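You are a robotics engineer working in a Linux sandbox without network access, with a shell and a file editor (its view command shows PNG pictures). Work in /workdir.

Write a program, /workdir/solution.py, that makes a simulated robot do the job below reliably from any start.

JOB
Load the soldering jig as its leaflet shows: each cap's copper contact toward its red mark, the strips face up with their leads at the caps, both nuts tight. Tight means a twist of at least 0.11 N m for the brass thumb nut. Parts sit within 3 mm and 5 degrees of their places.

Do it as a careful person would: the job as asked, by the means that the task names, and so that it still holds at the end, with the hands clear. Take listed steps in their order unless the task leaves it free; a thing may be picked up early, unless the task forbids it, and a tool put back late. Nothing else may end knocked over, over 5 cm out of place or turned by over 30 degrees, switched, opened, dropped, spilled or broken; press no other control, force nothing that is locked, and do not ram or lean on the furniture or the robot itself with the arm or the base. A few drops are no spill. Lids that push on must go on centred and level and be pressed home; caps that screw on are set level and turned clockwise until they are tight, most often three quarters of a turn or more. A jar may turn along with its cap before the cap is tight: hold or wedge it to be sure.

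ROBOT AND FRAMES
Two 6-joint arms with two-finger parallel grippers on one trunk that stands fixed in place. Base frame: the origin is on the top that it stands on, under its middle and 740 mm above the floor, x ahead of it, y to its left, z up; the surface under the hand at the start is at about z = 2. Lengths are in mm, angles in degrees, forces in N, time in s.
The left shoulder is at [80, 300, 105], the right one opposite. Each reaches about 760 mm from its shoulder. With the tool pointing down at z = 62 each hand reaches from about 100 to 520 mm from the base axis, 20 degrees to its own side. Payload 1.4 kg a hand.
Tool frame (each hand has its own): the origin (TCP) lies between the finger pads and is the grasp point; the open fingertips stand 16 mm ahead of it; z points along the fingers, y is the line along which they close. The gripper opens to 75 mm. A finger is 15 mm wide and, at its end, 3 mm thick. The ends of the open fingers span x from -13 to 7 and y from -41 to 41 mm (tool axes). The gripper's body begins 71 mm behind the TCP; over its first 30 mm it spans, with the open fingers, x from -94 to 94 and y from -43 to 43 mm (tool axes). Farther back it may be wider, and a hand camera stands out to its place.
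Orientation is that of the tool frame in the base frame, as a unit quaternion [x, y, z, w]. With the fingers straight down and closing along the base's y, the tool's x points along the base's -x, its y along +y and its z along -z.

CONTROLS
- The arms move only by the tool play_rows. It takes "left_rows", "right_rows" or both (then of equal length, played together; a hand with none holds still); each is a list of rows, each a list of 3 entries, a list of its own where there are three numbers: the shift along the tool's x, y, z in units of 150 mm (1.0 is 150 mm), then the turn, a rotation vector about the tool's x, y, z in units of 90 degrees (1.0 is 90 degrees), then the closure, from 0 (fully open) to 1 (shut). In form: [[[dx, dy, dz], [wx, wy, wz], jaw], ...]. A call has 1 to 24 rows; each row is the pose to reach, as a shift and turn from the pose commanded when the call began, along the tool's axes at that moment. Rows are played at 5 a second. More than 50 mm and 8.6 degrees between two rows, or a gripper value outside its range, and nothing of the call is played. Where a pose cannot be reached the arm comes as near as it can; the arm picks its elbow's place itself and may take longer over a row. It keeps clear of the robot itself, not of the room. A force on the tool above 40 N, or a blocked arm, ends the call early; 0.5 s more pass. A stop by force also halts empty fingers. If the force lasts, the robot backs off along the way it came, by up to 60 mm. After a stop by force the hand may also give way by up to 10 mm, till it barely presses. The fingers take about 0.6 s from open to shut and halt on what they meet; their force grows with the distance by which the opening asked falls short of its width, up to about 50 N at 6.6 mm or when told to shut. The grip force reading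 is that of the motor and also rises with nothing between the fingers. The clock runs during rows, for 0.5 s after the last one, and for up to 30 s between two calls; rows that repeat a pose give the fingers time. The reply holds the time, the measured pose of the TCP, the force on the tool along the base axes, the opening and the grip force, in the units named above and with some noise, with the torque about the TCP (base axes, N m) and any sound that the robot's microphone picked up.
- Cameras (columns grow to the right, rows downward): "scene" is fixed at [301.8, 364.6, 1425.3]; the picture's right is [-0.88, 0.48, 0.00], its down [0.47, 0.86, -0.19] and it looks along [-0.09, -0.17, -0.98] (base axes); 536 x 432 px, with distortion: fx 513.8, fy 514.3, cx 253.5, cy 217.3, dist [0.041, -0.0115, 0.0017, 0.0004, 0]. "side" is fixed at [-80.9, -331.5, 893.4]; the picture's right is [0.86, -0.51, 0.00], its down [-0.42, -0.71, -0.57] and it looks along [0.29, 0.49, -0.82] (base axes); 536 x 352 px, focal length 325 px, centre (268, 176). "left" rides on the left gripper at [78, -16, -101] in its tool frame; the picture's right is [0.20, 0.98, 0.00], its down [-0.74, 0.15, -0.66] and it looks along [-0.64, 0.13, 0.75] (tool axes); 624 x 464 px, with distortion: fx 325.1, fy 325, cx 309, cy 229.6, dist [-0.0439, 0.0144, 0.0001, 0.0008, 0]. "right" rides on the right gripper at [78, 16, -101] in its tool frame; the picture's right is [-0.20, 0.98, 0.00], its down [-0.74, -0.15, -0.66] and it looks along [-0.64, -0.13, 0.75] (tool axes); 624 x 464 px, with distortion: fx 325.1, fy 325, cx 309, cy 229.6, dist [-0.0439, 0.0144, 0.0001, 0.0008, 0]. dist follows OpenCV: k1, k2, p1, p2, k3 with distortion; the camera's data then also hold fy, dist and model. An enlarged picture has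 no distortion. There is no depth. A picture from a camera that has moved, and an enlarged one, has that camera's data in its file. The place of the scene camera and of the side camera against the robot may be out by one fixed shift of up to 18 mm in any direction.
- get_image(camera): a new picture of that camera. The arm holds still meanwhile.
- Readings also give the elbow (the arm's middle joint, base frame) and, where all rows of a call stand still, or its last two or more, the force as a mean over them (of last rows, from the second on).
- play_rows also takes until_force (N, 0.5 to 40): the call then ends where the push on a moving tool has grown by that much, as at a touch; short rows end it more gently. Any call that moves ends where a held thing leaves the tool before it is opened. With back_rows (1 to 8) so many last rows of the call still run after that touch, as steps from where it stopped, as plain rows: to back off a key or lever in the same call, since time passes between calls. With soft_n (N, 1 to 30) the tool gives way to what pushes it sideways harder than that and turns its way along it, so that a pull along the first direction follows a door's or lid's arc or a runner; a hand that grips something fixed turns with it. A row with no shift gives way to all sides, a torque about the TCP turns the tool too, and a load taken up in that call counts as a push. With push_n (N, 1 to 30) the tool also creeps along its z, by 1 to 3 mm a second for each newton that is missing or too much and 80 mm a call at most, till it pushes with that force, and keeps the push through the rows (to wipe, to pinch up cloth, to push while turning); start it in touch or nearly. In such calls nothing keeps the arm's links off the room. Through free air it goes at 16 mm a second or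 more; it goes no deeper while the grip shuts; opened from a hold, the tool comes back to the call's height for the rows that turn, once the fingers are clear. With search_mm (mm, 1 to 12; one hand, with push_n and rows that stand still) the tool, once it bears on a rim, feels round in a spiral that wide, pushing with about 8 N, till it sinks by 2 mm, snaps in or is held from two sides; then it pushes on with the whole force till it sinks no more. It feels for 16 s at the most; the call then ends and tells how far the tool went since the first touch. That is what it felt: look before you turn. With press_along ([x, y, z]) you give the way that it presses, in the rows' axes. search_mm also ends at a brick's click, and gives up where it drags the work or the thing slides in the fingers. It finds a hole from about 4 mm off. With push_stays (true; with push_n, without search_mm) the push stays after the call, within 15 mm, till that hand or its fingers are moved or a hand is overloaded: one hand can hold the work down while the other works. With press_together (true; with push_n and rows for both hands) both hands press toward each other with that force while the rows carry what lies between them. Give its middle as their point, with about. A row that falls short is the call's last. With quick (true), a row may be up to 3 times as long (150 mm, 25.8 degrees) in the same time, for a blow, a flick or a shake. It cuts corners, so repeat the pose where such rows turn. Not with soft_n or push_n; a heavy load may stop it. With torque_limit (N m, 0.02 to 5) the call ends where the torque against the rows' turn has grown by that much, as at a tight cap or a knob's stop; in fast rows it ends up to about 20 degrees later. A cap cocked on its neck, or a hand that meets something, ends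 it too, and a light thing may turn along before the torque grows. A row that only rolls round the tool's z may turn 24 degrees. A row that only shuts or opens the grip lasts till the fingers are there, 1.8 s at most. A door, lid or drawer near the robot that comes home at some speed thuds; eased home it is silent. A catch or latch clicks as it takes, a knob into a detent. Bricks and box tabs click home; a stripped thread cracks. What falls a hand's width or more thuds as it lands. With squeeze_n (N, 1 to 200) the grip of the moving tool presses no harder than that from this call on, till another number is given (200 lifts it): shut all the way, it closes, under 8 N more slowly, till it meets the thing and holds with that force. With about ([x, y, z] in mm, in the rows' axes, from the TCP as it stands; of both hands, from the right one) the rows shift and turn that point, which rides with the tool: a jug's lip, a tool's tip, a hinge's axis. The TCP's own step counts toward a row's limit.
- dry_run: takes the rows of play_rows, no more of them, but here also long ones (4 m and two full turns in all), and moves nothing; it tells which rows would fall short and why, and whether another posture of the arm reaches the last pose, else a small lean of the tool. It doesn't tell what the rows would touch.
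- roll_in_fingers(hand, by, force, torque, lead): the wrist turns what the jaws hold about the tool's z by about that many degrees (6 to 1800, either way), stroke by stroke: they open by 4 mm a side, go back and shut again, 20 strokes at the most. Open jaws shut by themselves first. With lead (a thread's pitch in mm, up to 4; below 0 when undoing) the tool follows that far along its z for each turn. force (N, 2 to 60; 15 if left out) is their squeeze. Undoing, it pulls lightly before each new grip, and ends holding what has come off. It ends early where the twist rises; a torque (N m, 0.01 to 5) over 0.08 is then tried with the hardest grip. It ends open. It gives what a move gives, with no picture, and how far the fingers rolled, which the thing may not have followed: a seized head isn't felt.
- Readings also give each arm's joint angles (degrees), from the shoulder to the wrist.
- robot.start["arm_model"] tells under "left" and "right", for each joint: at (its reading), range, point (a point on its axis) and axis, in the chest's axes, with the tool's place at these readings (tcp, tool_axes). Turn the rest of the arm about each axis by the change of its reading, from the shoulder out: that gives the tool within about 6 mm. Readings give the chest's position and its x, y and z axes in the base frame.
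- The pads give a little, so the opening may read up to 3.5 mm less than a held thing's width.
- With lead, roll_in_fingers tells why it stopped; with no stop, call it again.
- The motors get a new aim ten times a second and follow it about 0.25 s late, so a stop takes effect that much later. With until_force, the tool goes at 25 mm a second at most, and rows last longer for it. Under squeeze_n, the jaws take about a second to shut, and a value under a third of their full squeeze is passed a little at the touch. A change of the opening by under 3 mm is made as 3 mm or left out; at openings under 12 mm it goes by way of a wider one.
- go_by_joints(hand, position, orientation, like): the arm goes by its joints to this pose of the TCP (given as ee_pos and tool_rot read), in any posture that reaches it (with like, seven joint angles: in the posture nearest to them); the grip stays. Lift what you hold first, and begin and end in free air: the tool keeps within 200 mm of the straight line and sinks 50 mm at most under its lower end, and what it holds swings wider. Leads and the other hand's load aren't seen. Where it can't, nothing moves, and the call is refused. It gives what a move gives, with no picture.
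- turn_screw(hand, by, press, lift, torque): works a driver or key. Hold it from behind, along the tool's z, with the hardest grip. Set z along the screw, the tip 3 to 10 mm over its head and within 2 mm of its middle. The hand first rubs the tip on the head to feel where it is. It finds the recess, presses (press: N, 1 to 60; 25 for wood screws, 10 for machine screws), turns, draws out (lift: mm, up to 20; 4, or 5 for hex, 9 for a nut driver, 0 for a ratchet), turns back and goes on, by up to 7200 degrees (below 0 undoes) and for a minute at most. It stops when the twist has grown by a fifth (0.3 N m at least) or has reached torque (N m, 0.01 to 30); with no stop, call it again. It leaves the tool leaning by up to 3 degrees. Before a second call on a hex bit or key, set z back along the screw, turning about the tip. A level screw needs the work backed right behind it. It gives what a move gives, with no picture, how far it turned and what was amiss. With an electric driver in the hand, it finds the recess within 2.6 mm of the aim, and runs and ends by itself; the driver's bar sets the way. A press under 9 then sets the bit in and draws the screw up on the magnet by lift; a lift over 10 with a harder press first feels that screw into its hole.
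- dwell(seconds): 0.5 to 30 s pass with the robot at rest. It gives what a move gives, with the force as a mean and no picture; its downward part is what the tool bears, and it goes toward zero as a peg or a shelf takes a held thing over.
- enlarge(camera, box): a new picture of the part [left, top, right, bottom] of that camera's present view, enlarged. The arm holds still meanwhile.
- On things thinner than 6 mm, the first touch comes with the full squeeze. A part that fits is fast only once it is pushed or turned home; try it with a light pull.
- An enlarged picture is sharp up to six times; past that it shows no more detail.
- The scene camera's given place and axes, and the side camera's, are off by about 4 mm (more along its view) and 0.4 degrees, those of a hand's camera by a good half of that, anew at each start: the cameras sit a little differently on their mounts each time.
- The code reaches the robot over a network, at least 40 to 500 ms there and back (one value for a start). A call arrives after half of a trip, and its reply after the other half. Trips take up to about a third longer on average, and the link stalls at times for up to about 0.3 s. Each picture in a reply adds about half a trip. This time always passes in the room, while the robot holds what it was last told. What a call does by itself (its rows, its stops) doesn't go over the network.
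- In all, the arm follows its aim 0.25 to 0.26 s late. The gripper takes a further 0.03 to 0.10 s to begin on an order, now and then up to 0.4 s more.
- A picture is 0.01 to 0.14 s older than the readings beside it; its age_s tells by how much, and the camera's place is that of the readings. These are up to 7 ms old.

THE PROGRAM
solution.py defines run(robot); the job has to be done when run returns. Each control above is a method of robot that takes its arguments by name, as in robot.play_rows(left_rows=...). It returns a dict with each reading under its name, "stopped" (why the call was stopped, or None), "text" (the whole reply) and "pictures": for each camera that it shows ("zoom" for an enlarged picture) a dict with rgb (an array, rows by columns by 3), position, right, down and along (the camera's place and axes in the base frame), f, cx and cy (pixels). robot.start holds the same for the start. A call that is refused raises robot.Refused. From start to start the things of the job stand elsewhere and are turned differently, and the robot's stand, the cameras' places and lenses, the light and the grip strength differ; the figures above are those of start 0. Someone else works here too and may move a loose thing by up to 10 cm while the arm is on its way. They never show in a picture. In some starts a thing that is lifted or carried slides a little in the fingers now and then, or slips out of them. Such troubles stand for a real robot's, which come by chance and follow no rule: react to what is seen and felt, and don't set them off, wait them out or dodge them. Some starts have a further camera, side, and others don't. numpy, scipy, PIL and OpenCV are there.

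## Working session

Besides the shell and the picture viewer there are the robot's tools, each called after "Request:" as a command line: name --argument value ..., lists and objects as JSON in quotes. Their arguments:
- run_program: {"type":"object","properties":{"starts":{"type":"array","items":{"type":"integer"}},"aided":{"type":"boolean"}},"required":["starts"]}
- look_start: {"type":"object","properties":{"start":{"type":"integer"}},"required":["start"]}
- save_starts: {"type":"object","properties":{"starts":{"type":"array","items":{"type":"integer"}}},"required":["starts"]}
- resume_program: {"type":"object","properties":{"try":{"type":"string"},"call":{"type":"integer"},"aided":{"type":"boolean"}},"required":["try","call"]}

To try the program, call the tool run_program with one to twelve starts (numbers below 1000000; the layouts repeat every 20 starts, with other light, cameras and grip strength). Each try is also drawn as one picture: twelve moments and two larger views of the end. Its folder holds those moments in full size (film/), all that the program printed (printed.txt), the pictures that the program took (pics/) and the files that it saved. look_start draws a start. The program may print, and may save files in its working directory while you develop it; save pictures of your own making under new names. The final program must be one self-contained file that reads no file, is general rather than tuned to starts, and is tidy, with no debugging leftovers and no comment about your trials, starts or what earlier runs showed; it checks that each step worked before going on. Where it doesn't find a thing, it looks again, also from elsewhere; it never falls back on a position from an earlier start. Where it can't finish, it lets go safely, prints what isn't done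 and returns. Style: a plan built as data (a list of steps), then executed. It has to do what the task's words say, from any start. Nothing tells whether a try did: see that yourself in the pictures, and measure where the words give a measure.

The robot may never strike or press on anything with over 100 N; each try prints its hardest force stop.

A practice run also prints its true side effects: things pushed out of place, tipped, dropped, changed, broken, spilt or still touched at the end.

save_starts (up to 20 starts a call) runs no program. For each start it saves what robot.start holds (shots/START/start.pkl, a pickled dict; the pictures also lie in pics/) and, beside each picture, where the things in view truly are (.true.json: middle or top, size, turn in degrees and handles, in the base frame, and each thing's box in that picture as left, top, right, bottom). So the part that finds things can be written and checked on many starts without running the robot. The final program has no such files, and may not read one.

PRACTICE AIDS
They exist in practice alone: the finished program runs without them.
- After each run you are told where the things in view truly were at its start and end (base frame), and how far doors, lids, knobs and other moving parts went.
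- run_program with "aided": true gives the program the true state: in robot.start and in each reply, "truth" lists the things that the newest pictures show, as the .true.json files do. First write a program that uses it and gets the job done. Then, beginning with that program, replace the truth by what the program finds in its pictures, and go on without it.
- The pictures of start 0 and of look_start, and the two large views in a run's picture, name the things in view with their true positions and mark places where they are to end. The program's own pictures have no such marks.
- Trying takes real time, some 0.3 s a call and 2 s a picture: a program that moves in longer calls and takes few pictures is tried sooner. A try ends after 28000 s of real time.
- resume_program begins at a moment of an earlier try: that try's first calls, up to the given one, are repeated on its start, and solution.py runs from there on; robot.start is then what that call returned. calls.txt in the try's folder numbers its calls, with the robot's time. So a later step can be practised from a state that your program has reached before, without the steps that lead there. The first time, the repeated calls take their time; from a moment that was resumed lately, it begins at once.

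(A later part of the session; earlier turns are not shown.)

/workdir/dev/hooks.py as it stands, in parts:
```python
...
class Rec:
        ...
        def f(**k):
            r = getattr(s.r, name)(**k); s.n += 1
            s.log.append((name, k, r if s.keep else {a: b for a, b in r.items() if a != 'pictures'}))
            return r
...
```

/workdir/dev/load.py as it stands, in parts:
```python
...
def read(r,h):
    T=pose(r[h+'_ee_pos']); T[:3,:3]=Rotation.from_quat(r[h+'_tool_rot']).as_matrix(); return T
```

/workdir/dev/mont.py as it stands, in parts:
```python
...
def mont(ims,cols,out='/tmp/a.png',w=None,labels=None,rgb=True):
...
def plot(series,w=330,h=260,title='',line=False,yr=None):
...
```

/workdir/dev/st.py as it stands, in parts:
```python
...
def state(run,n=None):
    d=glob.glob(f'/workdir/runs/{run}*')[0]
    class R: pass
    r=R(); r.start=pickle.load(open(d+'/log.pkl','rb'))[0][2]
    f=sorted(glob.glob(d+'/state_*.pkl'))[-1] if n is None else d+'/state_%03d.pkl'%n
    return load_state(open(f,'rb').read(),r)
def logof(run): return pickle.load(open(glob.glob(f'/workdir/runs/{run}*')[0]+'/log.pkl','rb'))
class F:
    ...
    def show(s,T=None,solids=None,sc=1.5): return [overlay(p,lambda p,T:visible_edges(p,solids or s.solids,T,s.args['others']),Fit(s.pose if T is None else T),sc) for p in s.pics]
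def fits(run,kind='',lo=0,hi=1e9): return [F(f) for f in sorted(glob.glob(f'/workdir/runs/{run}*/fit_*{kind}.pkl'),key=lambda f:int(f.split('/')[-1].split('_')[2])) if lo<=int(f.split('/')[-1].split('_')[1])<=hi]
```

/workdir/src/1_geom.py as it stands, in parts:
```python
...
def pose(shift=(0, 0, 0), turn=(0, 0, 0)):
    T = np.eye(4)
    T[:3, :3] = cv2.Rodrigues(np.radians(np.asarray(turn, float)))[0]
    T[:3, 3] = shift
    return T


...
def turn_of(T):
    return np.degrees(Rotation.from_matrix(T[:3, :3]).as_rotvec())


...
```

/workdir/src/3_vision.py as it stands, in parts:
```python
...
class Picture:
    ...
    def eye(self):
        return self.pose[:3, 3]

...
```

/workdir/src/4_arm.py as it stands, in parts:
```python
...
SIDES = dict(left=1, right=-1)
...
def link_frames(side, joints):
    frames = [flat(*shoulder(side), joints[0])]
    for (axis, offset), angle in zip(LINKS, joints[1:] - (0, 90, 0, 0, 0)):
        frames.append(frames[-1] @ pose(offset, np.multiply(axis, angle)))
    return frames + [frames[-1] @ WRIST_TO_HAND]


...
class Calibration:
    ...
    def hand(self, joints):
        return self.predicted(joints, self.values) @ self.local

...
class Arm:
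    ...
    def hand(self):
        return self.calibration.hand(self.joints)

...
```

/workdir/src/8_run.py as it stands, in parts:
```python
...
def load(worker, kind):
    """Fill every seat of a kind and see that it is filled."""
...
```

```bash
cd /workdir && ls runs/026_start4 | grep -v '^fit_\|^state_' ; ls runs/026_start4/film; ls start0/pics; sed -n 1,60p runs/026_start4/notes.txt | cut -c1-190
```

```text
calls.txt
film
film.png
log.pkl
notes.txt
pics
printed.txt
solution.py
trace.pkl
00_0s.png
01_30s.png
02_74s.png
03_117s.png
04_169s.png
05_245s.png
06_313s.png
07_438s.png
08_609s.png
09_756s.png
10_890s.png
11_1020s.png
000_left.json
000_left.png
000_right.json
000_right.png
000_scene.json
000_scene.png
000_side.json
000_side.png
[0    0] # find the parts and calibrate
[4    4] fingertips left [ 3.33 -0.73  0.43] 1.0
[8    8] fingertips right [-0.74 -1.95  2.12] 1.0
[10    9] jig [198.77 132.71  12.43] [ 0.09  0.5  -0.06] 0.76
[10   10] leaflet [284.   0.] -0.06 0.72
[19   14]   spotted cap 0.4 0.98 [ 68.47 284.59   2.43] -11.32
[20   15]   spotted cap 0.37 0.9 [ -7.49 297.27   2.01] 25.59
[21   16]   spotted cap 0.35 0.88 [163.46 300.9    2.65] -59.52
[22   17]   spotted cap 0.35 0.9 [ 41.38 379.13   1.93] 50.96
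[23   18]   spotted cap 0.31 0.85 [-59.88 376.93   2.21] -114.96
[24   19]   spotted keeper plate 0.58 0.96 [109.84 222.22   2.28] 89.99
[25   21]   spotted strip 0.85 0.93 [  67.92 -253.75   24.16] -0.1
[26   22]   spotted strip 0.84 0.94 [  67.89 -316.06   24.  ] -0.14
[27   22]   spotted strip 0.8 0.93 [  68.05 -347.19   23.97] -0.11
[28   23]   spotted strip 0.79 0.93 [  67.95 -284.78   24.16] -0.11
[29   23]   spotted strip 0.78 0.93 [  68.02 -378.14   24.08] -0.14
[30   24]   spotted pressure bar 0.33 1.0 [ 106.24 -179.18    1.85] 88.4
[31   25]   spotted nut 0.7 0.81 [ 240.97 -256.55    1.9 ] 0.3
[32   25]   spotted nut 0.65 0.68 [ 177.21 -303.9     1.93] 0.79
[33   26]     route 27.85 240 115
[36   31]     jig seen [-9.08 42.59 -1.88] [0.03 0.49 1.11] 0.78 754
[36   31]     route 47.87 None 115
[38   34]     jig seen [10.25  7.85  9.36] [-0.05 -0.32 -0.93] 0.68 538
[38   34]     route 25.11 None 115
[41   39]     jig seen [-2.61 11.32 -3.1 ] [ 1.14 -0.13 -0.12] 0.61 282
[41   39]     route 23.49 None 115
[43   42]     jig seen [0.45 2.76 0.56] [0.15 0.55 0.02] 0.66 316
[43   43]     route 33.54 None 115
[46   46]     jig seen [ 0.59 -2.23 -2.22] [-0.53 -0.07 -0.02] 0.58 464
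[47   47]     route 70.76 None 45
[49   52]     route 68.91 None 115
[52   57]     jig not seen 0.54 457
[52   57]     route 57.68 None 115
[54   60]     jig seen [ -8.63 -14.7   -6.31] [-1.6   2.78  1.33] 0.73 335
[54   60]     route 21.33 None 115
[57   65]     jig seen [3.05 3.39 2.77] [1.48 1.09 0.72] 0.82 405
[57   65]     route 40.03 None 115
[59   69]     jig seen [-3.15  8.59  1.6 ] [ 1.14 -1.24  0.21] 0.9 491
[59   69]     route 17.76 None 115
[62   74]     jig seen [2.01 0.15 3.69] [ 1.3  -1.05  0.36] 0.84 685
[62   74]     route 31.27 None 115
[65   79]     jig seen [-0.86  1.37  0.78] [-0.16 -0.13 -0.21] 0.98 656
[65   79] == checkpoint 65 find the parts and calibrate
[65   79] # set the caps in their pockets
[65   80] move cap 0 left 0.0 [191.61 429.99   2.01] 12.6 0.0 True
[66   81]     route 17.14 None 85
[68   85]     looked cap [-0.56 -1.59  0.86] [-0.05  0.08  0.12] 0.8 95
[71   87]     looked cap [ 0.45 -0.99  0.08] [-0.03 -0.04 -0.24] 0.81 205
[73   90]       settle [-0.68  0.43 -0.35] [ 0.17 -0.13 -0.27]
[74   91]     at grasp [0.07 0.04 0.42] [ 0.07 -0.05 -0.11] [-0.16  0.04  0.99]
[75   92]     gripped 12.2 26.2 [ 0.25 -0.63  1.34] [ 0.07 -0.07  0.05]
[76   94]     route 14.26 None 45
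[79  101]     jig seen [ 1.19 -0.46 -0.11] [ 0.09 -0.07  0.18] 0.76 421
[80  101]     held [ 1.85  0.02 -0.17] [-0.42 -0.55  0.12] 0.75 160
[81  104]       settle [-0.53  0.01 -0.45] [ 0.04 -0.1   0.05]
[82  105]       down 1.2 -0.55 [ 0.38 -0.37  2.43]
[83  106]       down 2.4 0.47 [ 1.55 -3.16  6.19]
[83  106]     rim [-0.65 -0.25  1.56] [-0.02 -0.05 -0.05] [ 1.55 -3.16  6.19]
[84  109]       settle [-0.2  -0.34  0.74] [-0.19  0.01  0.01]
[86  116]     entered [ 1. -0. -0.] 8 [ 0.37 -0.14 -0.87] [-0.11 -0.06 -0.3 ] [ 0.08 -0.51  4.56] [([205.0, 36.0, 21.0], 180.0, 1, [14.0, 27.0])]
```

View /workdir/start0/pics/000_scene.png

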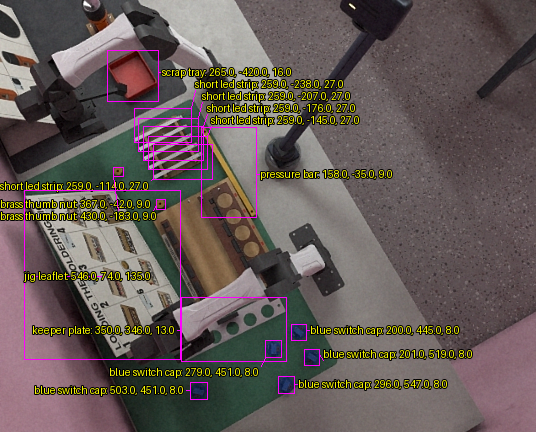

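```bash
cd /workdir && export OPENBLAS_NUM_THREADS=1 && python3 - <<'E'
exec(open('dev/st.py').read())
fs=fits('026_start4','JIG',34,47)
print([(f.n,round(f.share,2)) for f in fs])
mont([f.show(sc=1)[0] for f in fs],3,w=620)
E
cat dev/load.py dev/mont.py
```

```text
[(36, 0.78), (38, 0.68), (41, 0.61), (43, 0.66), (46, 0.58)]
import glob,pickle,json,time,sys
for f in sorted(glob.glob('/workdir/src/[0-9]_*.py')): exec(compile(open(f).read(),f,'exec'))
exec(open("/workdir/dev/hooks.py").read()); DEV["fits"]=False; DEV["out"]="/tmp"
exec(open('/workdir/dev/mont.py').read())
np.set_printoptions(precision=2,suppress=True,linewidth=170)
br=lambda im,g=1.6:np.clip(im*float(g),0,255).astype(np.uint8)
def read(r,h):
    T=pose(r[h+'_ee_pos']); T[:3,:3]=Rotation.from_quat(r[h+'_tool_rot']).as_matrix(); return T
import cv2,numpy as np
def mont(ims,cols,out='/tmp/a.png',w=None,labels=None,rgb=True):
    ims=[np.ascontiguousarray(i[:,:,::-1] if rgb else i) for i in ims]
    H,W=ims[0].shape[:2]
    if w: H,W=int(H*w/W),w
    o=[]
    for k,i in enumerate(ims):
        s=min(W/i.shape[1],H/i.shape[0]); i=cv2.resize(i,None,fx=s,fy=s,interpolation=cv2.INTER_AREA if s<1 else cv2.INTER_CUBIC)[:H,:W]
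        c=np.zeros((H,W,3),np.uint8); c[:i.shape[0],:i.shape[1]]=i
        cv2.putText(c,str(labels[k] if labels else k),(4,16),0,.5,(0,255,255),1); o.append(c)
    while len(o)%cols: o.append(o[0]*0)
    cv2.imwrite(out,np.vstack([np.hstack(o[i:i+cols]) for i in range(0,len(o),cols)]))
def plot(series,w=330,h=260,title='',line=False,yr=None):
    im=np.full((h,w,3),255,np.uint8); X=np.concatenate([s[0] for s in series]);Y=np.concatenate([s[1] for s in series])
    x0,x1=X.min(),X.max()+1e-9; y0,y1=yr or (Y.min(),Y.max()+1e-9)
    f=lambda x,y:(int(35+(x-x0)/(x1-x0)*(w-45)),int(h-20-(y-y0)/(y1-y0)*(h-40)))
    cv2.line(im,f(x0,0),f(x1,0),(190,)*3); cv2.line(im,f(0,y0),f(0,y1),(190,)*3)
    for x,y,c in series:
        for a,b in zip(x,y): cv2.circle(im,f(a,b),2,c,-1)
        if line: cv2.polylines(im,[np.array([f(a,b) for a,b in zip(x,y)])],False,c)
    for y in np.linspace(y0,y1,5): cv2.putText(im,'%.2f'%y,(0,f(0,y)[1]+3),0,.33,(0,0,0))
    for x in np.linspace(x0,x1,4): cv2.putText(im,'%.1f'%x,(f(x,0)[0]-15,h-4),0,.33,(0,0,0))
    cv2.putText(im,title,(60,12),0,.4,(0,0,0)); return im
```

View /tmp/a.png

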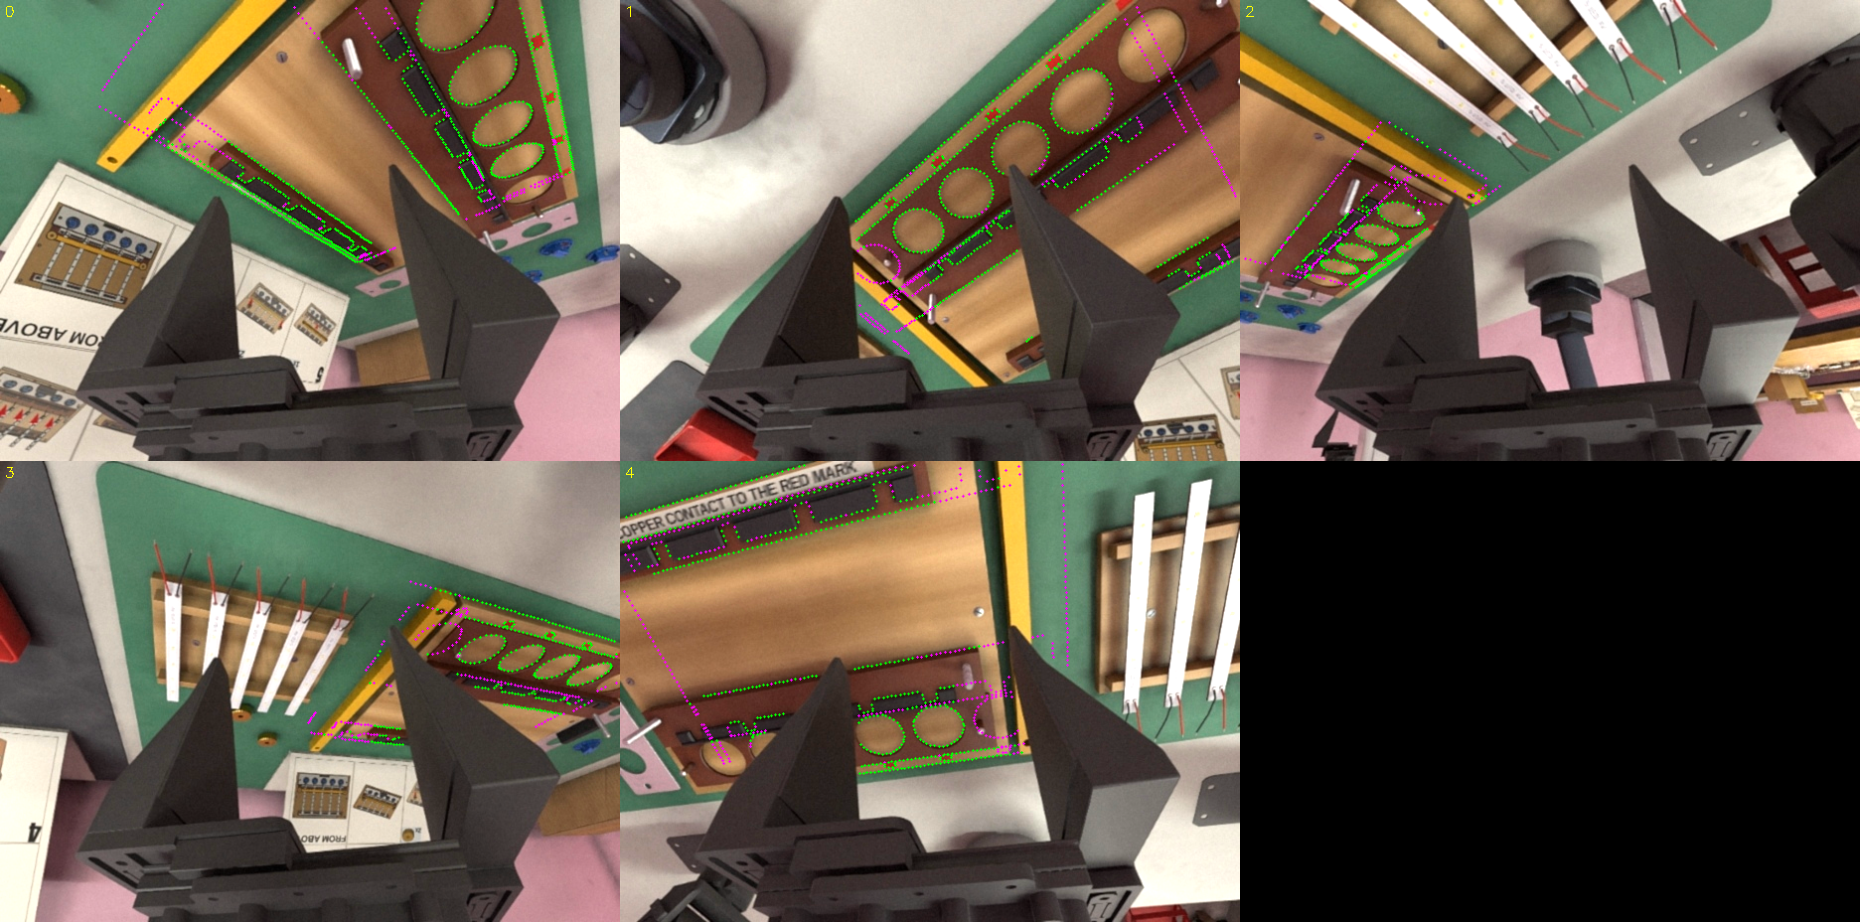

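```bash
cd /workdir && grep -n "move strip" runs/026_start0/notes.txt | head; awk '/move strip 2/{f=1} f' runs/026_start0/notes.txt | grep -v "route\|down " | head -60 | cut -c1-230
```

```text
211:[287  385] move strip 0 left 1.18 [ 286.59 -107.78   24.02] 10.4 0.0 True
232:[315  433] move strip 1 left 2.29 [ 286.63 -138.87   23.98] 10.4 -0.26 True
255:[344  473] move strip 2 right 5.34 [ 286.51 -169.86   24.1 ] 10.4 -0.26 True
301:[407  562] move strip 2 left 0.0 [326.61 149.79  27.68] 10.4 0.0 True
322:[435  604] move strip 3 right 2.12 [ 286.53 -232.03   24.08] 10.4 -0.26 True
345:[465  665] move strip 4 right 0.18 [ 286.66 -200.76   24.12] 10.4 0.0 True
[344  473] move strip 2 right 5.34 [ 286.51 -169.86   24.1 ] 10.4 -0.26 True
[349  479]     looked strip [ 0.96 -0.62 -0.45] [-0.01 -0.05 -0.15] 0.96 183
[352  481]     looked strip [ 0.4   0.1  -0.49] [-0.02 -0.15  0.05] 0.99 413
[354  483]       settle [ 2.14 -0.16  2.55] [-0.31 -0.22  0.13]
[355  485]       settle [1.98 1.03 1.52] [-0.18  0.01  0.23]
[356  486]       settle [0.4  0.21 1.02] [-0.09 -0.11  0.1 ]
[357  487]     at grasp [-0.    0.13 -0.17] [ 0.01  0.12 -0.03] [-0.35 -0.61  1.55]
[358  489]     gripped 9.5 26.5 [1.01 0.03 0.59] [-0.02  0.01 -0.25]
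[362  495]     jig seen [ 1.39 -0.89 -1.19] [-0.14  0.26  0.11] 0.74 663
[363  496]     held [ 0.45 -0.26 -0.33] [-0.1  -0.11 -0.19] 0.98 136
[364  499]       settle [ 0.5  -0.79  1.1 ] [ 0.28  0.02 -0.06]
[365  502]       settle [1.57 1.68 2.89] [-0.37 -0.31  0.25]
[366  504]       settle [ 0.58  0.05 -0.09] [0.08 0.14 0.19]
[369  507]     rim [0.71 0.52 2.52] [ 0.07  0.02 -0.08] [2.39 5.12 4.38]
[370  511]       settle [ 1.49 -0.3  -0.76] [-0.03 -0.52  0.08]
[371  513]       settle [-0.25 -0.23  0.83] [-0.26 -0.05  0.05]
[373  522]     entered [ 0.01 -1.    0.  ] 14 [-1.47  0.07  2.71] [0.07 0.23 0.28] [-2.35 -4.74  6.54] [([291.0, 141.0, 34.0], -180.0, 1, [29.0, 38.0])]
[376  525]     jig seen [-0.13  1.38 -0.26] [-0.23  0.82 -0.03] 0.6 520
[377  526]     held [ 3.06  0.35 -3.24] [ 0.41  0.89 -0.04] 0.95 133
[378  528]       settle [-1.94  0.12  0.69] [-0.04  0.45 -0.03]
[379  531]       settle [0.51 0.84 0.86] [-0.14 -0.13  0.1 ]
[380  534]       settle [-0.43 -1.25 -0.89] [ 0.17  0.1  -0.17]
[387  542]     rim [0.32 0.35 1.11] [ 0.14 -0.13  0.05] [1.31 3.83 8.6 ]
[388  544]    STOPPED right stopped in row 5 (right hand): the force on the tool passed its limit at 56 N (the readings are from after the stop); the commanded pose is now the measured one ['right hand out of reach, approached as 
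[388  544] TROUBLE strip the right arm stopped: stopped in row 5 (right hand): the force on the tool passed its limit at 56 N (the readings are from after the stop); the commanded pose is now the measured one
[389  545]    STOPPED right stopped in row 4 (right hand): the force on the tool passed its limit at 48 N (the readings are from after the stop); the commanded pose is now the measured one []
[405  561]   spotted strip 0.8 0.92 [  67.78 -378.22   24.08] -0.09
[406  561]   spotted strip 0.8 0.93 [  67.94 -346.95   24.12] -0.03
[407  562]   spotted strip 0.74 0.96 [108.16   3.58  27.68] 2.31
[407  562] == checkpoint 407 strip
[407  562] move strip 2 left 0.0 [326.61 149.79  27.68] 10.4 0.0 True
[411  567]     looked strip [-0.36 -0.66  0.32] [ 0.03 -0.16  0.56] 0.97 190
[414  569]     looked strip [-0.33 -0.23 -0.85] [-0.18 -0.83 -0.3 ] 0.99 452
[416  572]       settle [3.07 2.41 0.74] [-0.01 -0.19 -0.5 ]
[417  573]       settle [3.35 1.72 0.86] [-0.02 -0.07 -0.39]
[418  575]       settle [2.8  1.03 0.63] [-0.14 -0.19 -0.27]
[419  576]     at grasp [-1.91  1.41  0.38] [ 0.09 -0.3  -0.27] [0.38 0.3  1.03]
[420  577]     gripped 9.8 25.5 [-1.94  1.09  0.43] [ 0.08 -0.07 -0.39]
[424  582]     jig seen [0.74 0.41 0.53] [0.09 0.05 0.1 ] 0.92 594
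[425  583]     held [-0.11 -0.19  0.58] [-0.12 -0.77 -1.06] 0.99 211
[426  585]       settle [ 2.93  0.54 -0.04] [-0.1  -0.25 -0.39]
[427  587]       settle [ 1.    1.12 -0.33] [ 0.02 -0.13 -0.28]
[428  590]       settle [ 0.33 -0.01 -0.15] [ 0.   -0.13 -0.05]
[430  592]     rim [0.29 0.09 1.84] [-0.    0.1   0.06] [-1.04  1.33  4.28]
[431  595]       settle [-0.3  -0.12  0.18] [-0.21  0.09 -0.2 ]
[433  602]     entered [-0.01  1.   -0.  ] 14 [ 2.11  1.44 -0.89] [ 0.31 -0.11  0.16] [ 1.96 -1.9   4.4 ] [([297.0, 140.0, 28.0], 180.0, 0, [25.0, 31.0])]
[435  604] == checkpoint 435 strip
[435  604] move strip 3 right 2.12 [ 286.53 -232.03   24.08] 10.4 -0.26 True
[440  610]     looked strip [ 1.96 -1.36 -0.18] [-0.01 -0.04 -0.17] 0.99 196
[443  613]     looked strip [ 0.51  0.89 -0.07] [-0.01 -0.2   0.18] 0.98 429
[445  615]       settle [-3.51  0.16 -3.25] [ 0.15  0.49 -0.25]
[446  617]       settle [-0.74 -0.35 -2.09] [ 0.07  0.24 -0.01]
[447  618]       settle [-0.89 -0.74 -1.56] [ 0.04  0.02 -0.24]
[448  619]     at grasp [ 1.87 -0.58  0.55] [ 0.03  0.13 -0.35] [ 0.14 -0.21  1.17]
[449  621]     gripped 10.1 21.2 [ 1.69 -1.11  0.7 ] [ 0.07  0.13 -0.01]
[453  629]     jig seen [ 0.86 -1.41  0.06] [-0.04  0.15 -0.13] 0.77 558
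[454  629]     held [-2.72 -0.14 -1.29] [ 0.03 -0.11 -0.07] 0.97 189
[455  632]       settle [ 0.68 -0.88  2.62] [ 0.02 -0.41 -0.28]
[456  635]       settle [ 0.71 -0.38  2.32] [ 0.01 -0.52 -0.4 ]
[457  638]       settle [0.73 0.37 2.05] [-0.19 -0.63 -0.14]
```

```bash
cd /workdir && awk '/^\[457 /{f=1} f' runs/026_start0/notes.txt | grep -v "route" | head -60 | cut -c1-200; export OPENBLAS_NUM_THREADS=1; python3 - <<'E'
exec(open('dev/st.py').read())
fs=fits('026_start0','STRIP',436,480)
print([(f.n,round(f.share,2)) for f in fs])
mont([p.rgb for f in fs for p in f.pics],3,w=620,labels=[f.n for f in fs for p in f.pics])
E
```

```text
[457  638]       settle [0.73 0.37 2.05] [-0.19 -0.63 -0.14]
[458  639]       down 1.2 2.64 [-1.13 -3.32  9.91]
[458  639]     rim [0.87 0.2  5.2 ] [ 0.04 -0.65  0.17] [-1.13 -3.32  9.91]
[459  643]       settle [-1.65 -1.42 -3.12] [0.51 0.36 0.02]
[460  645]       settle [-2.19 -0.67 -2.7 ] [0.32 0.45 0.28]
[461  648]       settle [-0.47  0.65 -0.03] [-0.14  0.33  0.32]
[463  662]     entered [ 0. -1.  0.] 14 [ 0.14 -1.34 -0.44] [-0.06 -0.09 -0.19] [1.99 3.11 9.2 ] [([288.0, 89.0, 32.0], 180.0, 3, [26.0, 38.0])]
[465  665] == checkpoint 465 strip
[465  665] move strip 4 right 0.18 [ 286.66 -200.76   24.12] 10.4 0.0 True
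[468  668]     looked strip [-23.   -11.44  -0.27] [0.   0.   3.62] 0.03 5
[468  668] TROUBLE strip the strip is not where it was
[479  677] == checkpoint 479 strip
[487  681] Traceback (most recent call last):
  File "solution.py", line 1699, in run
    step(w, *arguments)
    ~~~~^^^^^^^^^^^^^^^
  File "solution.py", line 1530, in load
    raise Trouble(f"a {kind.name} was not found")
<run_path>.Trouble: a strip was not found

[(440, 0.99), (443, 0.98), (454, 0.97), (468, 0.03)]
```

View /tmp/a.png

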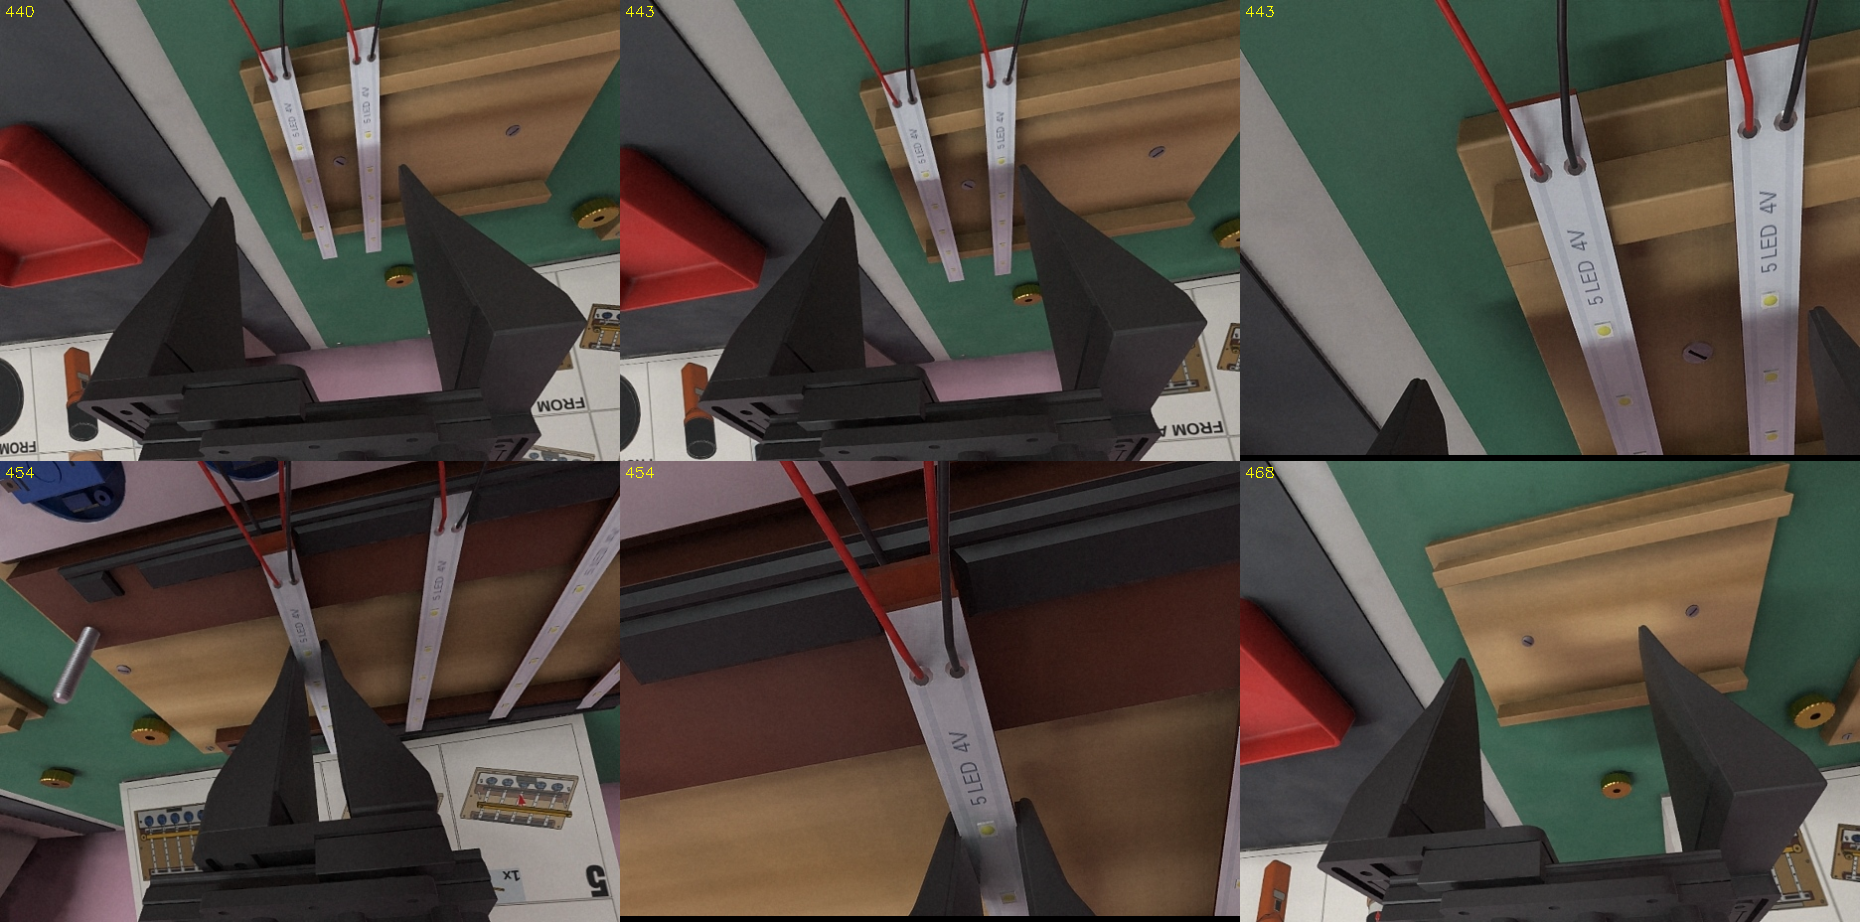

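```bash
cd /workdir && export OPENBLAS_NUM_THREADS=1; python3 - <<'E'
exec(open('dev/st.py').read())
w=state('026_start0',435); a=w.arms[1]; L=logof('026_start0')
a.calibration.local=np.eye(4)
for n in range(436,451):
    name,k,r=L[n]
    if 'right_ee_pos' in r:
        a.read(r); print(n,name,len(k.get('right_rows',[])),a.hand[:3,3],a.width,a.force,a.joints,[ (t['centre'],t['tilt']) for t in (r['truth']['things'] if isinstance(r.get('truth'),dict) else r.get('truth',[])) if 'strip' in t['name'] and t['centre'][1]<-100])
    else: print(n,name)
f=fits('026_start0','STRIP',443,443)[0]; print(f.pose[:3,3], (f.pics[0].pose@inv(a.mount))[:3,3])
print(a.calibration.values)
E
```

```text
436 play_rows 2 [   6.59 -493.35  127.43] 74.9 [-0.1  -0.66  0.11] [-106.5    -3.8   104.48   81.1    -1.12   -2.26] [([259.0, -207.0, 27.0], 0), ([259.0, -238.0, 27.0], 0)]
437 play_rows 0 [   6.69 -493.15  127.32] 74.9 [-0.1 -2.3  0.9] [-106.49   -3.84  104.55   81.08   -1.12   -2.25] [([259.0, -207.0, 27.0], 0), ([259.0, -238.0, 27.0], 0)]
438 play_rows 0 [   6.69 -493.15  127.32] 74.9 [-0.2 -2.1  0.5] [-106.49   -3.84  104.55   81.08   -1.12   -2.25] [([259.0, -207.0, 27.0], 0), ([259.0, -238.0, 27.0], 0)]
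439 play_rows 19 [ 265.49 -230.53   47.15] 74.9 [-0.26  0.5   1.05] [ 18.33 -17.25 132.73  52.34  -4.55  17.5 ] [([259.0, -207.0, 27.0], 0), ([259.0, -238.0, 27.0], 0)]
440 get_image
441 play_rows 5 [ 267.45 -232.11   27.96] 74.9 [-0.13  0.89  1.27] [ 17.75 -15.65 136.12  47.42  -4.42  17.16] [([259.0, -207.0, 27.0], 0), ([259.0, -238.0, 27.0], 0)]
442 get_image
443 enlarge
444 play_rows 2 [ 267.23 -232.19   27.01] 20.5 [0.66 0.66 0.66] [ 17.76 -16.04 136.65  46.91  -4.41  17.05] [([261.0, -236.0, 28.0], 15), ([257.0, -243.0, 23.0], 180)]
445 play_rows 12 [ 267.48 -232.32   26.38] 20.5 [-0.6  0.2 -1.7] [ 17.75 -15.65 136.51  46.92  -4.43  16.93] [([262.0, -235.0, 28.0], 16), ([257.0, -242.0, 23.0], 180)]
446 play_rows 12 [ 270.25 -232.82   27.54] 20.5 [ 1.1  0.4 -0.4] [ 17.33 -15.42 136.1   46.82  -4.33  16.74] [([262.0, -235.0, 28.0], 16), ([257.0, -242.0, 23.0], 180)]
447 play_rows 12 [ 270.1  -233.22   28.08] 20.5 [-0.3 -0.4 -1.2] [ 17.33 -15.76 136.23  46.8   -4.37  16.49] [([262.0, -235.0, 28.0], 16), ([257.0, -242.0, 23.0], 180)]
448 play_rows 4 [ 269.33 -233.06   20.35] 20.5 [ 0.14 -0.21  1.17] [ 17.43 -15.21 137.67  44.92  -4.34  16.49] [([262.0, -235.0, 28.0], 16), ([257.0, -242.0, 23.0], 180)]
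449 play_rows 5 [ 269.54 -233.58   20.26] 10.1 [0.19 0.32 0.79] [ 17.24 -15.2  137.69  44.89  -4.34  16.65] [([262.0, -239.0, 29.0], 0), ([257.0, -239.0, 23.0], 180)]
450 play_rows 5 [ 268.88 -235.12   34.28] 10.1 [ 0.05  1.02 -1.97] [ 16.89 -16.63 135.37  48.5   -4.3   16.3 ] [([261.0, -240.0, 43.0], 0), ([257.0, -240.0, 37.0], 180)]
[ 288.99 -232.5    23.83] [ 267.28 -232.01   27.98]
[ 9.24  4.33 -0.67 -0.42 -0.34  0.06 -0.26  0.13 -1.39  0.4   0.27  0.11 -0.14  2.22 -1.89  0.93 -0.16 -0.58  0.07  0.05  0.01]
```

```bash
cd /workdir && export OPENBLAS_NUM_THREADS=1; python3 - <<'E'
exec(open('dev/st.py').read())
ims=[]
for s in (0,1,3,4):
  T=pickle.load(open(f'runs/026_start{s}/trace.pkl','rb'))
  for side in SIDES:
    S=[t for t in T if t['side']==side and not t['trail'].any() and t['opt']=={} and t['bias'].any()]
    if not S: continue
    e=np.array([t['aim']-t['q'] for t in S]); b=np.array([t['bias'] for t in S])
    print(s,side,len(S),'mean',e.mean(0),'sd',e.std(0),'| bias sd',b.std(0),'| resid sd',(e-b).std(0))
    c=[np.corrcoef(e[1:,j],e[:-1,j])[0,1] for j in range(6)]; print('      lag1',np.array(c))
    if s in(0,3):
      n=np.array([t['n'] for t in S])
      for j in (1,2,3): ims.append(plot([(n,e[:,j],(255,0,0)),(n,b[:,j],(0,0,255))],w=600,h=240,title=f'{s} {side} j{j} err red, bias blue'))
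mont(ims,3)
E
```

```text
0 left 48 mean [-0.08 -0.09  0.12 -0.1  -0.11 -0.03] sd [0.3  0.18 0.4  0.2  0.13 0.14] | bias sd [0.21 0.1  0.25 0.13 0.06 0.08] | resid sd [0.18 0.16 0.33 0.17 0.12 0.14]
      lag1 [0.82 0.4  0.52 0.59 0.41 0.29]
0 right 20 mean [ 0.22  0.21 -0.04  0.34  0.02  0.21] sd [0.18 1.22 2.46 2.94 0.26 0.54] | bias sd [0.07 0.11 0.29 0.14 0.14 0.09] | resid sd [0.16 1.23 2.51 2.97 0.25 0.55]
      lag1 [ 0.07 -0.04  0.03 -0.05  0.54 -0.06]
1 left 46 mean [-0.02  0.04  0.24 -0.41 -0.09 -0.03] sd [0.15 0.36 0.38 0.76 0.37 0.34] | bias sd [0.1  0.24 0.29 0.36 0.25 0.2 ] | resid sd [0.14 0.3  0.31 0.64 0.33 0.32]
      lag1 [0.65 0.71 0.71 0.72 0.73 0.53]
1 right 62 mean [ 0.07 -0.12  0.19 -0.12 -0.11  0.01] sd [0.17 0.14 0.24 0.19 0.19 0.15] | bias sd [0.07 0.07 0.1  0.12 0.14 0.09] | resid sd [0.16 0.14 0.27 0.19 0.16 0.12]
      lag1 [ 0.62  0.31 -0.01  0.4   0.57  0.6 ]
3 left 77 mean [ 0.06 -0.06 -0.02 -0.02 -0.06  0.07] sd [0.17 0.16 0.3  0.21 0.12 0.15] | bias sd [0.1  0.07 0.11 0.11 0.06 0.08] | resid sd [0.16 0.17 0.33 0.22 0.12 0.16]
      lag1 [ 0.39  0.15 -0.18  0.31  0.27  0.23]
3 right 51 mean [-0.04 -0.03 -0.01 -0.04  0.07 -0.24] sd [0.12 0.22 0.35 0.27 0.51 0.56] | bias sd [0.03 0.08 0.13 0.08 0.06 0.06] | resid sd [0.13 0.22 0.38 0.3  0.53 0.56]
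      lag1 [ 0.15  0.1  -0.12 -0.24  0.12  0.03]
4 left 30 mean [ 0.01 -0.05  0.04 -0.05 -0.02 -0.01] sd [0.11 0.14 0.2  0.12 0.12 0.13] | bias sd [0.05 0.05 0.05 0.04 0.06 0.04] | resid sd [0.13 0.16 0.22 0.12 0.12 0.14]
      lag1 [-0.36  0.12 -0.31  0.12 -0.02 -0.06]
4 right 10 mean [ 0.02 -0.02  0.02 -0.17  0.02 -0.08] sd [0.07 0.12 0.31 0.2  0.1  0.12] | bias sd [0.03 0.04 0.1  0.06 0.04 0.06] | resid sd [0.08 0.14 0.35 0.24 0.11 0.1 ]
      lag1 [ 0.29 -0.02  0.23 -0.27 -0.24  0.39]
```

View /tmp/a.png

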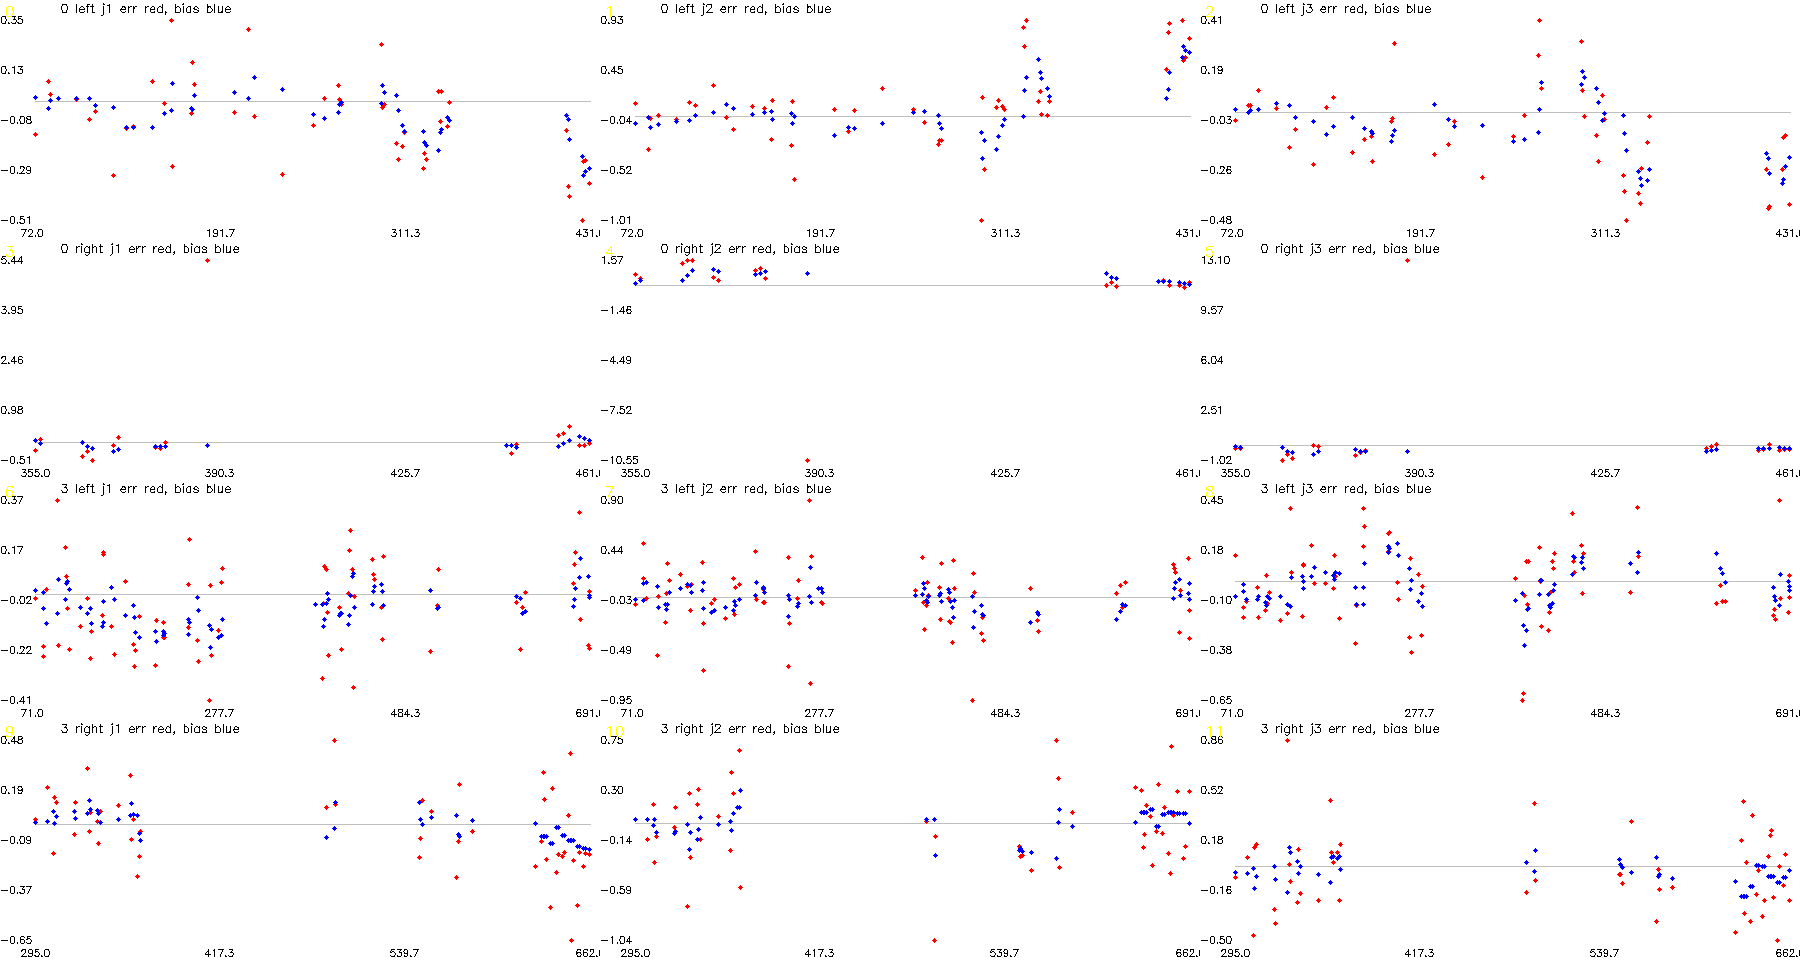

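```bash
cd /workdir && export OPENBLAS_NUM_THREADS=1; python3 - <<'E'
exec(open('dev/st.py').read())
for s,side in ((0,'left'),(0,'right'),(1,'left')):
  T=pickle.load(open(f'runs/026_start{s}/trace.pkl','rb')); L=logof(f'026_start{s}')
  print(s,side,'gbj',[i for i,l in enumerate(L) if l[0]=='go_by_joints' and l[1]['hand']==side],'stops',[i for i,l in enumerate(L) if l[2].get('stopped') and (side+'_rows' in l[1] or l[1].get('hand')==side)])
  S=[t for t in T if t['side']==side and not t['trail'].any() and t['opt']=={} and t['bias'].any()]
  last=-9
  for t in S:
    if t['n']-last<4: last=t['n']; continue
    last=t['n']
    A=link_frames(side,t['aim'])[-1]; R=link_frames(side,t['q'])[-1]
    print(t['n'],A[:3,3].round(),'d',R[:3,3]-A[:3,3],turn_of(R@inv(A)),'q',t['q'].round())
E
```

```text
0 left gbj [1, 182] stops [179]
72 [191. 532.  20.] d [-0.23  0.33 -0.22] [ 0.01  0.19 -0.23] q [ 67.   5. 120.  52.   1. -50.]
81 [197.  17.  28.] d [-1.72  1.05 -0.8 ] [0.2  0.06 0.02] q [-68.  17. 104.  56.   0.  24.]
87 [201.  19.  29.] d [ 0.07 -0.5   0.05] [-0.   -0.25 -0.06] q [-64.  20.  99.  61.  -6.  29.]
99 [200. 455.  23.] d [ 0.09 -0.34 -0.01] [0.1  0.06 0.05] q [ 35. -18. 140.  55.   1. 103.]
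107 [199.  71.  28.] d [0.11 0.09 0.21] [0.05 0.12 0.06] q [-63.   7. 115.  54.  -0.  29.]
111 [202.  73.  29.] d [-0.36 -0.3   0.24] [ 0.19 -0.21 -0.02] q [-59.  11. 111.  59.  -7.  33.]
123 [280. 460.  20.] d [ 0.35 -0.13 -0.17] [-0.11  0.23  0.04] q [ 27.   5. 120.  52.   1.  60.]
131 [205. 124.  28.] d [-0.44 -0.04 -0.52] [ 0.12  0.03 -0.28] q [-43.  -3. 126.  54.  -1. -41.]
136 [206. 128.  30.] d [-0.66  0.24 -1.03] [0.22 0.08 0.03] q [-38.  -8. 131.  49.  -7. -36.]
148 [295. 558.  23.] d [-0.12 -0.01  0.75] [-0.09 -0.07 -0.04] q [ 40.  15. 107.  54.   1.  95.]
156 [206. 178.  27.] d [-0.04  0.11  0.28] [0.09 0.01 0.04] q [-33. -10. 132.  55.  -0. -31.]
160 [206. 183.  29.] d [-1.42  0.53 -0.05] [ 0.19 -0.1  -0.19] q [-26. -15. 136.  53.  -7. -24.]
173 [507. 455.  21.] d [-1.4  -0.32 -1.58] [-0.05  0.38 -0.1 ] q [14. 52. 49. 76.  1. 60.]
201 [514. 459.  21.] d [-0.56 -0.15 -0.19] [-0.01  0.18  0.  ] q [  24.   42.   67.   68.    1. -110.]
210 [204. 231.  31.] d [-1.06  0.47  0.13] [-0.07  0.03  0.06] q [-40. -20. 139.  59.   2.  51.]
214 [208. 233.  31.] d [-0.32 -0.36  0.13] [ 0.15 -0.02  0.09] q [-35. -12. 134.  63.  -2.  57.]
232 [342. 345.  28.] d [-0.29  0.26 -0.38] [ 0.03  0.36 -0.11] q [ 17.   6. 117.  54.   1. -68.]
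252 [289. 349.  28.] d [-0.23 -0.4  -0.14] [ 0.01  0.16 -0.2 ] q [ 21.  -5. 128.  54.   1. -64.]
259 [176. 127.  41.] d [ 0.07  0.61 -0.31] [ 0.17 -0.09  0.03] q [-47.  -9. 128.  58.  -0. -45.]
268 [176. 127.  42.] d [ 1.   1.3 -1.1] [ 0.16 -0.24  0.12] q [-46.  -9. 128.  58.  -1. -45.]
296 [ 249. -131.   38.] d [-0.26  2.61 -2.53] [0.43 0.15 0.1 ] q [-61.  50.  50.  76.  -0. -60.]
306 [296. 235.  27.] d [-0.14  0.36 -0.36] [0.14 0.17 0.1 ] q [-13.   3. 120.  53.   0. -11.]
323 [ 250. -163.   40.] d [ 0.06 -1.96  1.64] [-0.26 -0.09 -0.15] q [-68.  50.  47.  72.  14. -66.]
333 [295. 180.  29.] d [-0.67  0.45  0.59] [ 0.1   0.18 -0.16] q [-28.  -9. 131.  39.   8. -25.]
339 [293. 183.  34.] d [-0.14  1.21 -0.59] [0.13 0.19 0.18] q [-18. -15. 137.  34.  -8. -20.]
416 [296. 132.  33.] d [3.46 2.92 1.2 ] [ 0.09 -0.14  0.49] q [-30.  11. 109.  56.   0. -32.]
426 [292. 124.  25.] d [6.21 2.52 1.06] [ 0.22 -0.34  0.74] q [-32.  13. 109.  55.  -0. -30.]
0 right gbj [5, 394] stops [388, 389]
355 [ 243. -178.   28.] d [2.62 1.01 2.25] [ 0.34 -0.06 -0.19] q [ 34. -12. 132.  48.  -8.  33.]
364 [279. 140.  27.] d [ 2.11 -0.88  2.68] [-0.06  0.06 -0.12] q [ 64.  56.  40.  79. -14.  63.]
370 [274. 139.  28.] d [4.28 0.55 1.88] [ 0.21 -0.48 -0.38] q [62. 37. 75. 50. -7. 62.]
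378 [278. 131.  26.] d [0.89 0.34 3.06] [ 0.28  0.32 -0.22] q [ 64.  50.  51.  73. -14.  63.]
388 [268. 110.  21.] d [18.64 25.26 -2.41] [ 6.6  -2.68  1.49] q [ 66.  65.  25.  89. -21.  63.]
445 [ 255. -240.   26.] d [-1.19  0.18 -0.3 ] [-0.04  0.29 -0.  ] q [ 18. -16. 137.  47.  -4.  17.]
455 [290.  90.  25.] d [ 1.93 -1.2   2.96] [-0.08 -0.33  0.18] q [ 60.  41.  66.  66. -13.  58.]
1 left gbj [1, 599, 602, 605, 657, 662, 667, 676] stops [598, 601, 604, 656, 661, 666, 672]
68 [394. 419.  16.] d [-6.8  -4.61  0.43] [-0.94  1.56  0.04] q [ 20.  28.  90.  61.   2. -12.]
94 [397. 422.  15.] d [-4.8  -4.36  0.36] [-0.64  1.08 -0.07] q [ 20.  28.  90.  60.   2. -12.]
105 [ 260. -136.   38.] d [-0.86  0.93 -2.41] [0.35 0.3  0.01] q [-72.  41.  67.  68.   3. 109.]
124 [328. 325.  20.] d [-0.62 -0.23 -0.06] [-0.01 -0.12  0.05] q [ -5.  -2. 127.  52.   2. 102.]
132 [261. -74.  29.] d [-1.26  0.48 -0.66] [0.1  0.16 0.23] q [-65.  42.  66.  69.   2.  26.]
136 [258. -73.  34.] d [-0.05 -0.43 -1.  ] [0.11 0.35 0.02] q [-69.  38.  72.  64.  10.  23.]
148 [251. 340.  19.] d [-0.76  0.31 -0.13] [-0.09  0.35  0.08] q [ -2. -11. 136.  54.   2.  63.]
156 [252. -23.  28.] d [ 0.55  1.24 -0.62] [0.29 0.06 0.29] q [-63.  31.  84.  63.   3.  28.]
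162 [254. -21.  30.] d [ 0.39 -0.3   0.83] [ 0.   -0.29  0.17] q [-60.  35.  77.  69.  -4.  31.]
175 [431. 286.  17.] d [ 0.1   0.18 -0.08] [ 0.06 -0.08  0.01] q [-3. 32. 84. 62.  2.  0.]
183 [253.  30.  27.] d [ 0.49 -0.    0.25] [ 0.06 -0.01  0.17] q [-60.  21.  98.  59.   3.  31.]
187 [255.  32.  29.] d [ 0.83 -0.43 -0.32] [ 0.22 -0.15  0.06] q [-56.  26.  91.  66.  -4.  35.]
199 [261. 415.  14.] d [ 0.6   0.1  -0.12] [0.04 0.05 0.18] q [ 21.   2. 125.  52.   2.  38.]
207 [258.  84.  23.] d [ 0.66 -0.16  0.  ] [ 0.07 -0.15  0.05] q [-43.  13. 109.  56.   3. -42.]
262 [384. 191.  28.] d [ 0.97  0.05 -0.04] [ 0.07 -0.22 -0.1 ] q [ -12.   14.  107.   57.    2. -101.]
283 [332. 192.  27.] d [-1.09  0.3  -0.41] [ 0.1   0.05 -0.16] q [ -14.    3.  120.   55.    2. -102.]
291 [226. -20.  43.] d [ 0.56 -0.1  -0.27] [-0.04 -0.26 -0.12] q [-58.  24.  89.  65.   2. -56.]
596 [312. 121.  63.] d [-0.49  0.81 -0.41] [ 0.08 -0.04 -0.03] q [-32.  15.  98.  65.   2. -31.]
600 [312. 120.  47.] d [-0.32 -0.01 -0.43] [0.07 0.22 0.21] q [-33.  16. 100.  62.   2. -31.]
652 [312. 121.  59.] d [ 2.45 -0.69  2.83] [-0.15 -0.11 -0.  ] q [-32.  15.  97.  65.   2. -31.]
658 [311. 121.  42.] d [-0.4   7.21  9.72] [ 0.95 -0.12 -0.32] q [-32.  15. 101.  63.   3. -30.]
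```

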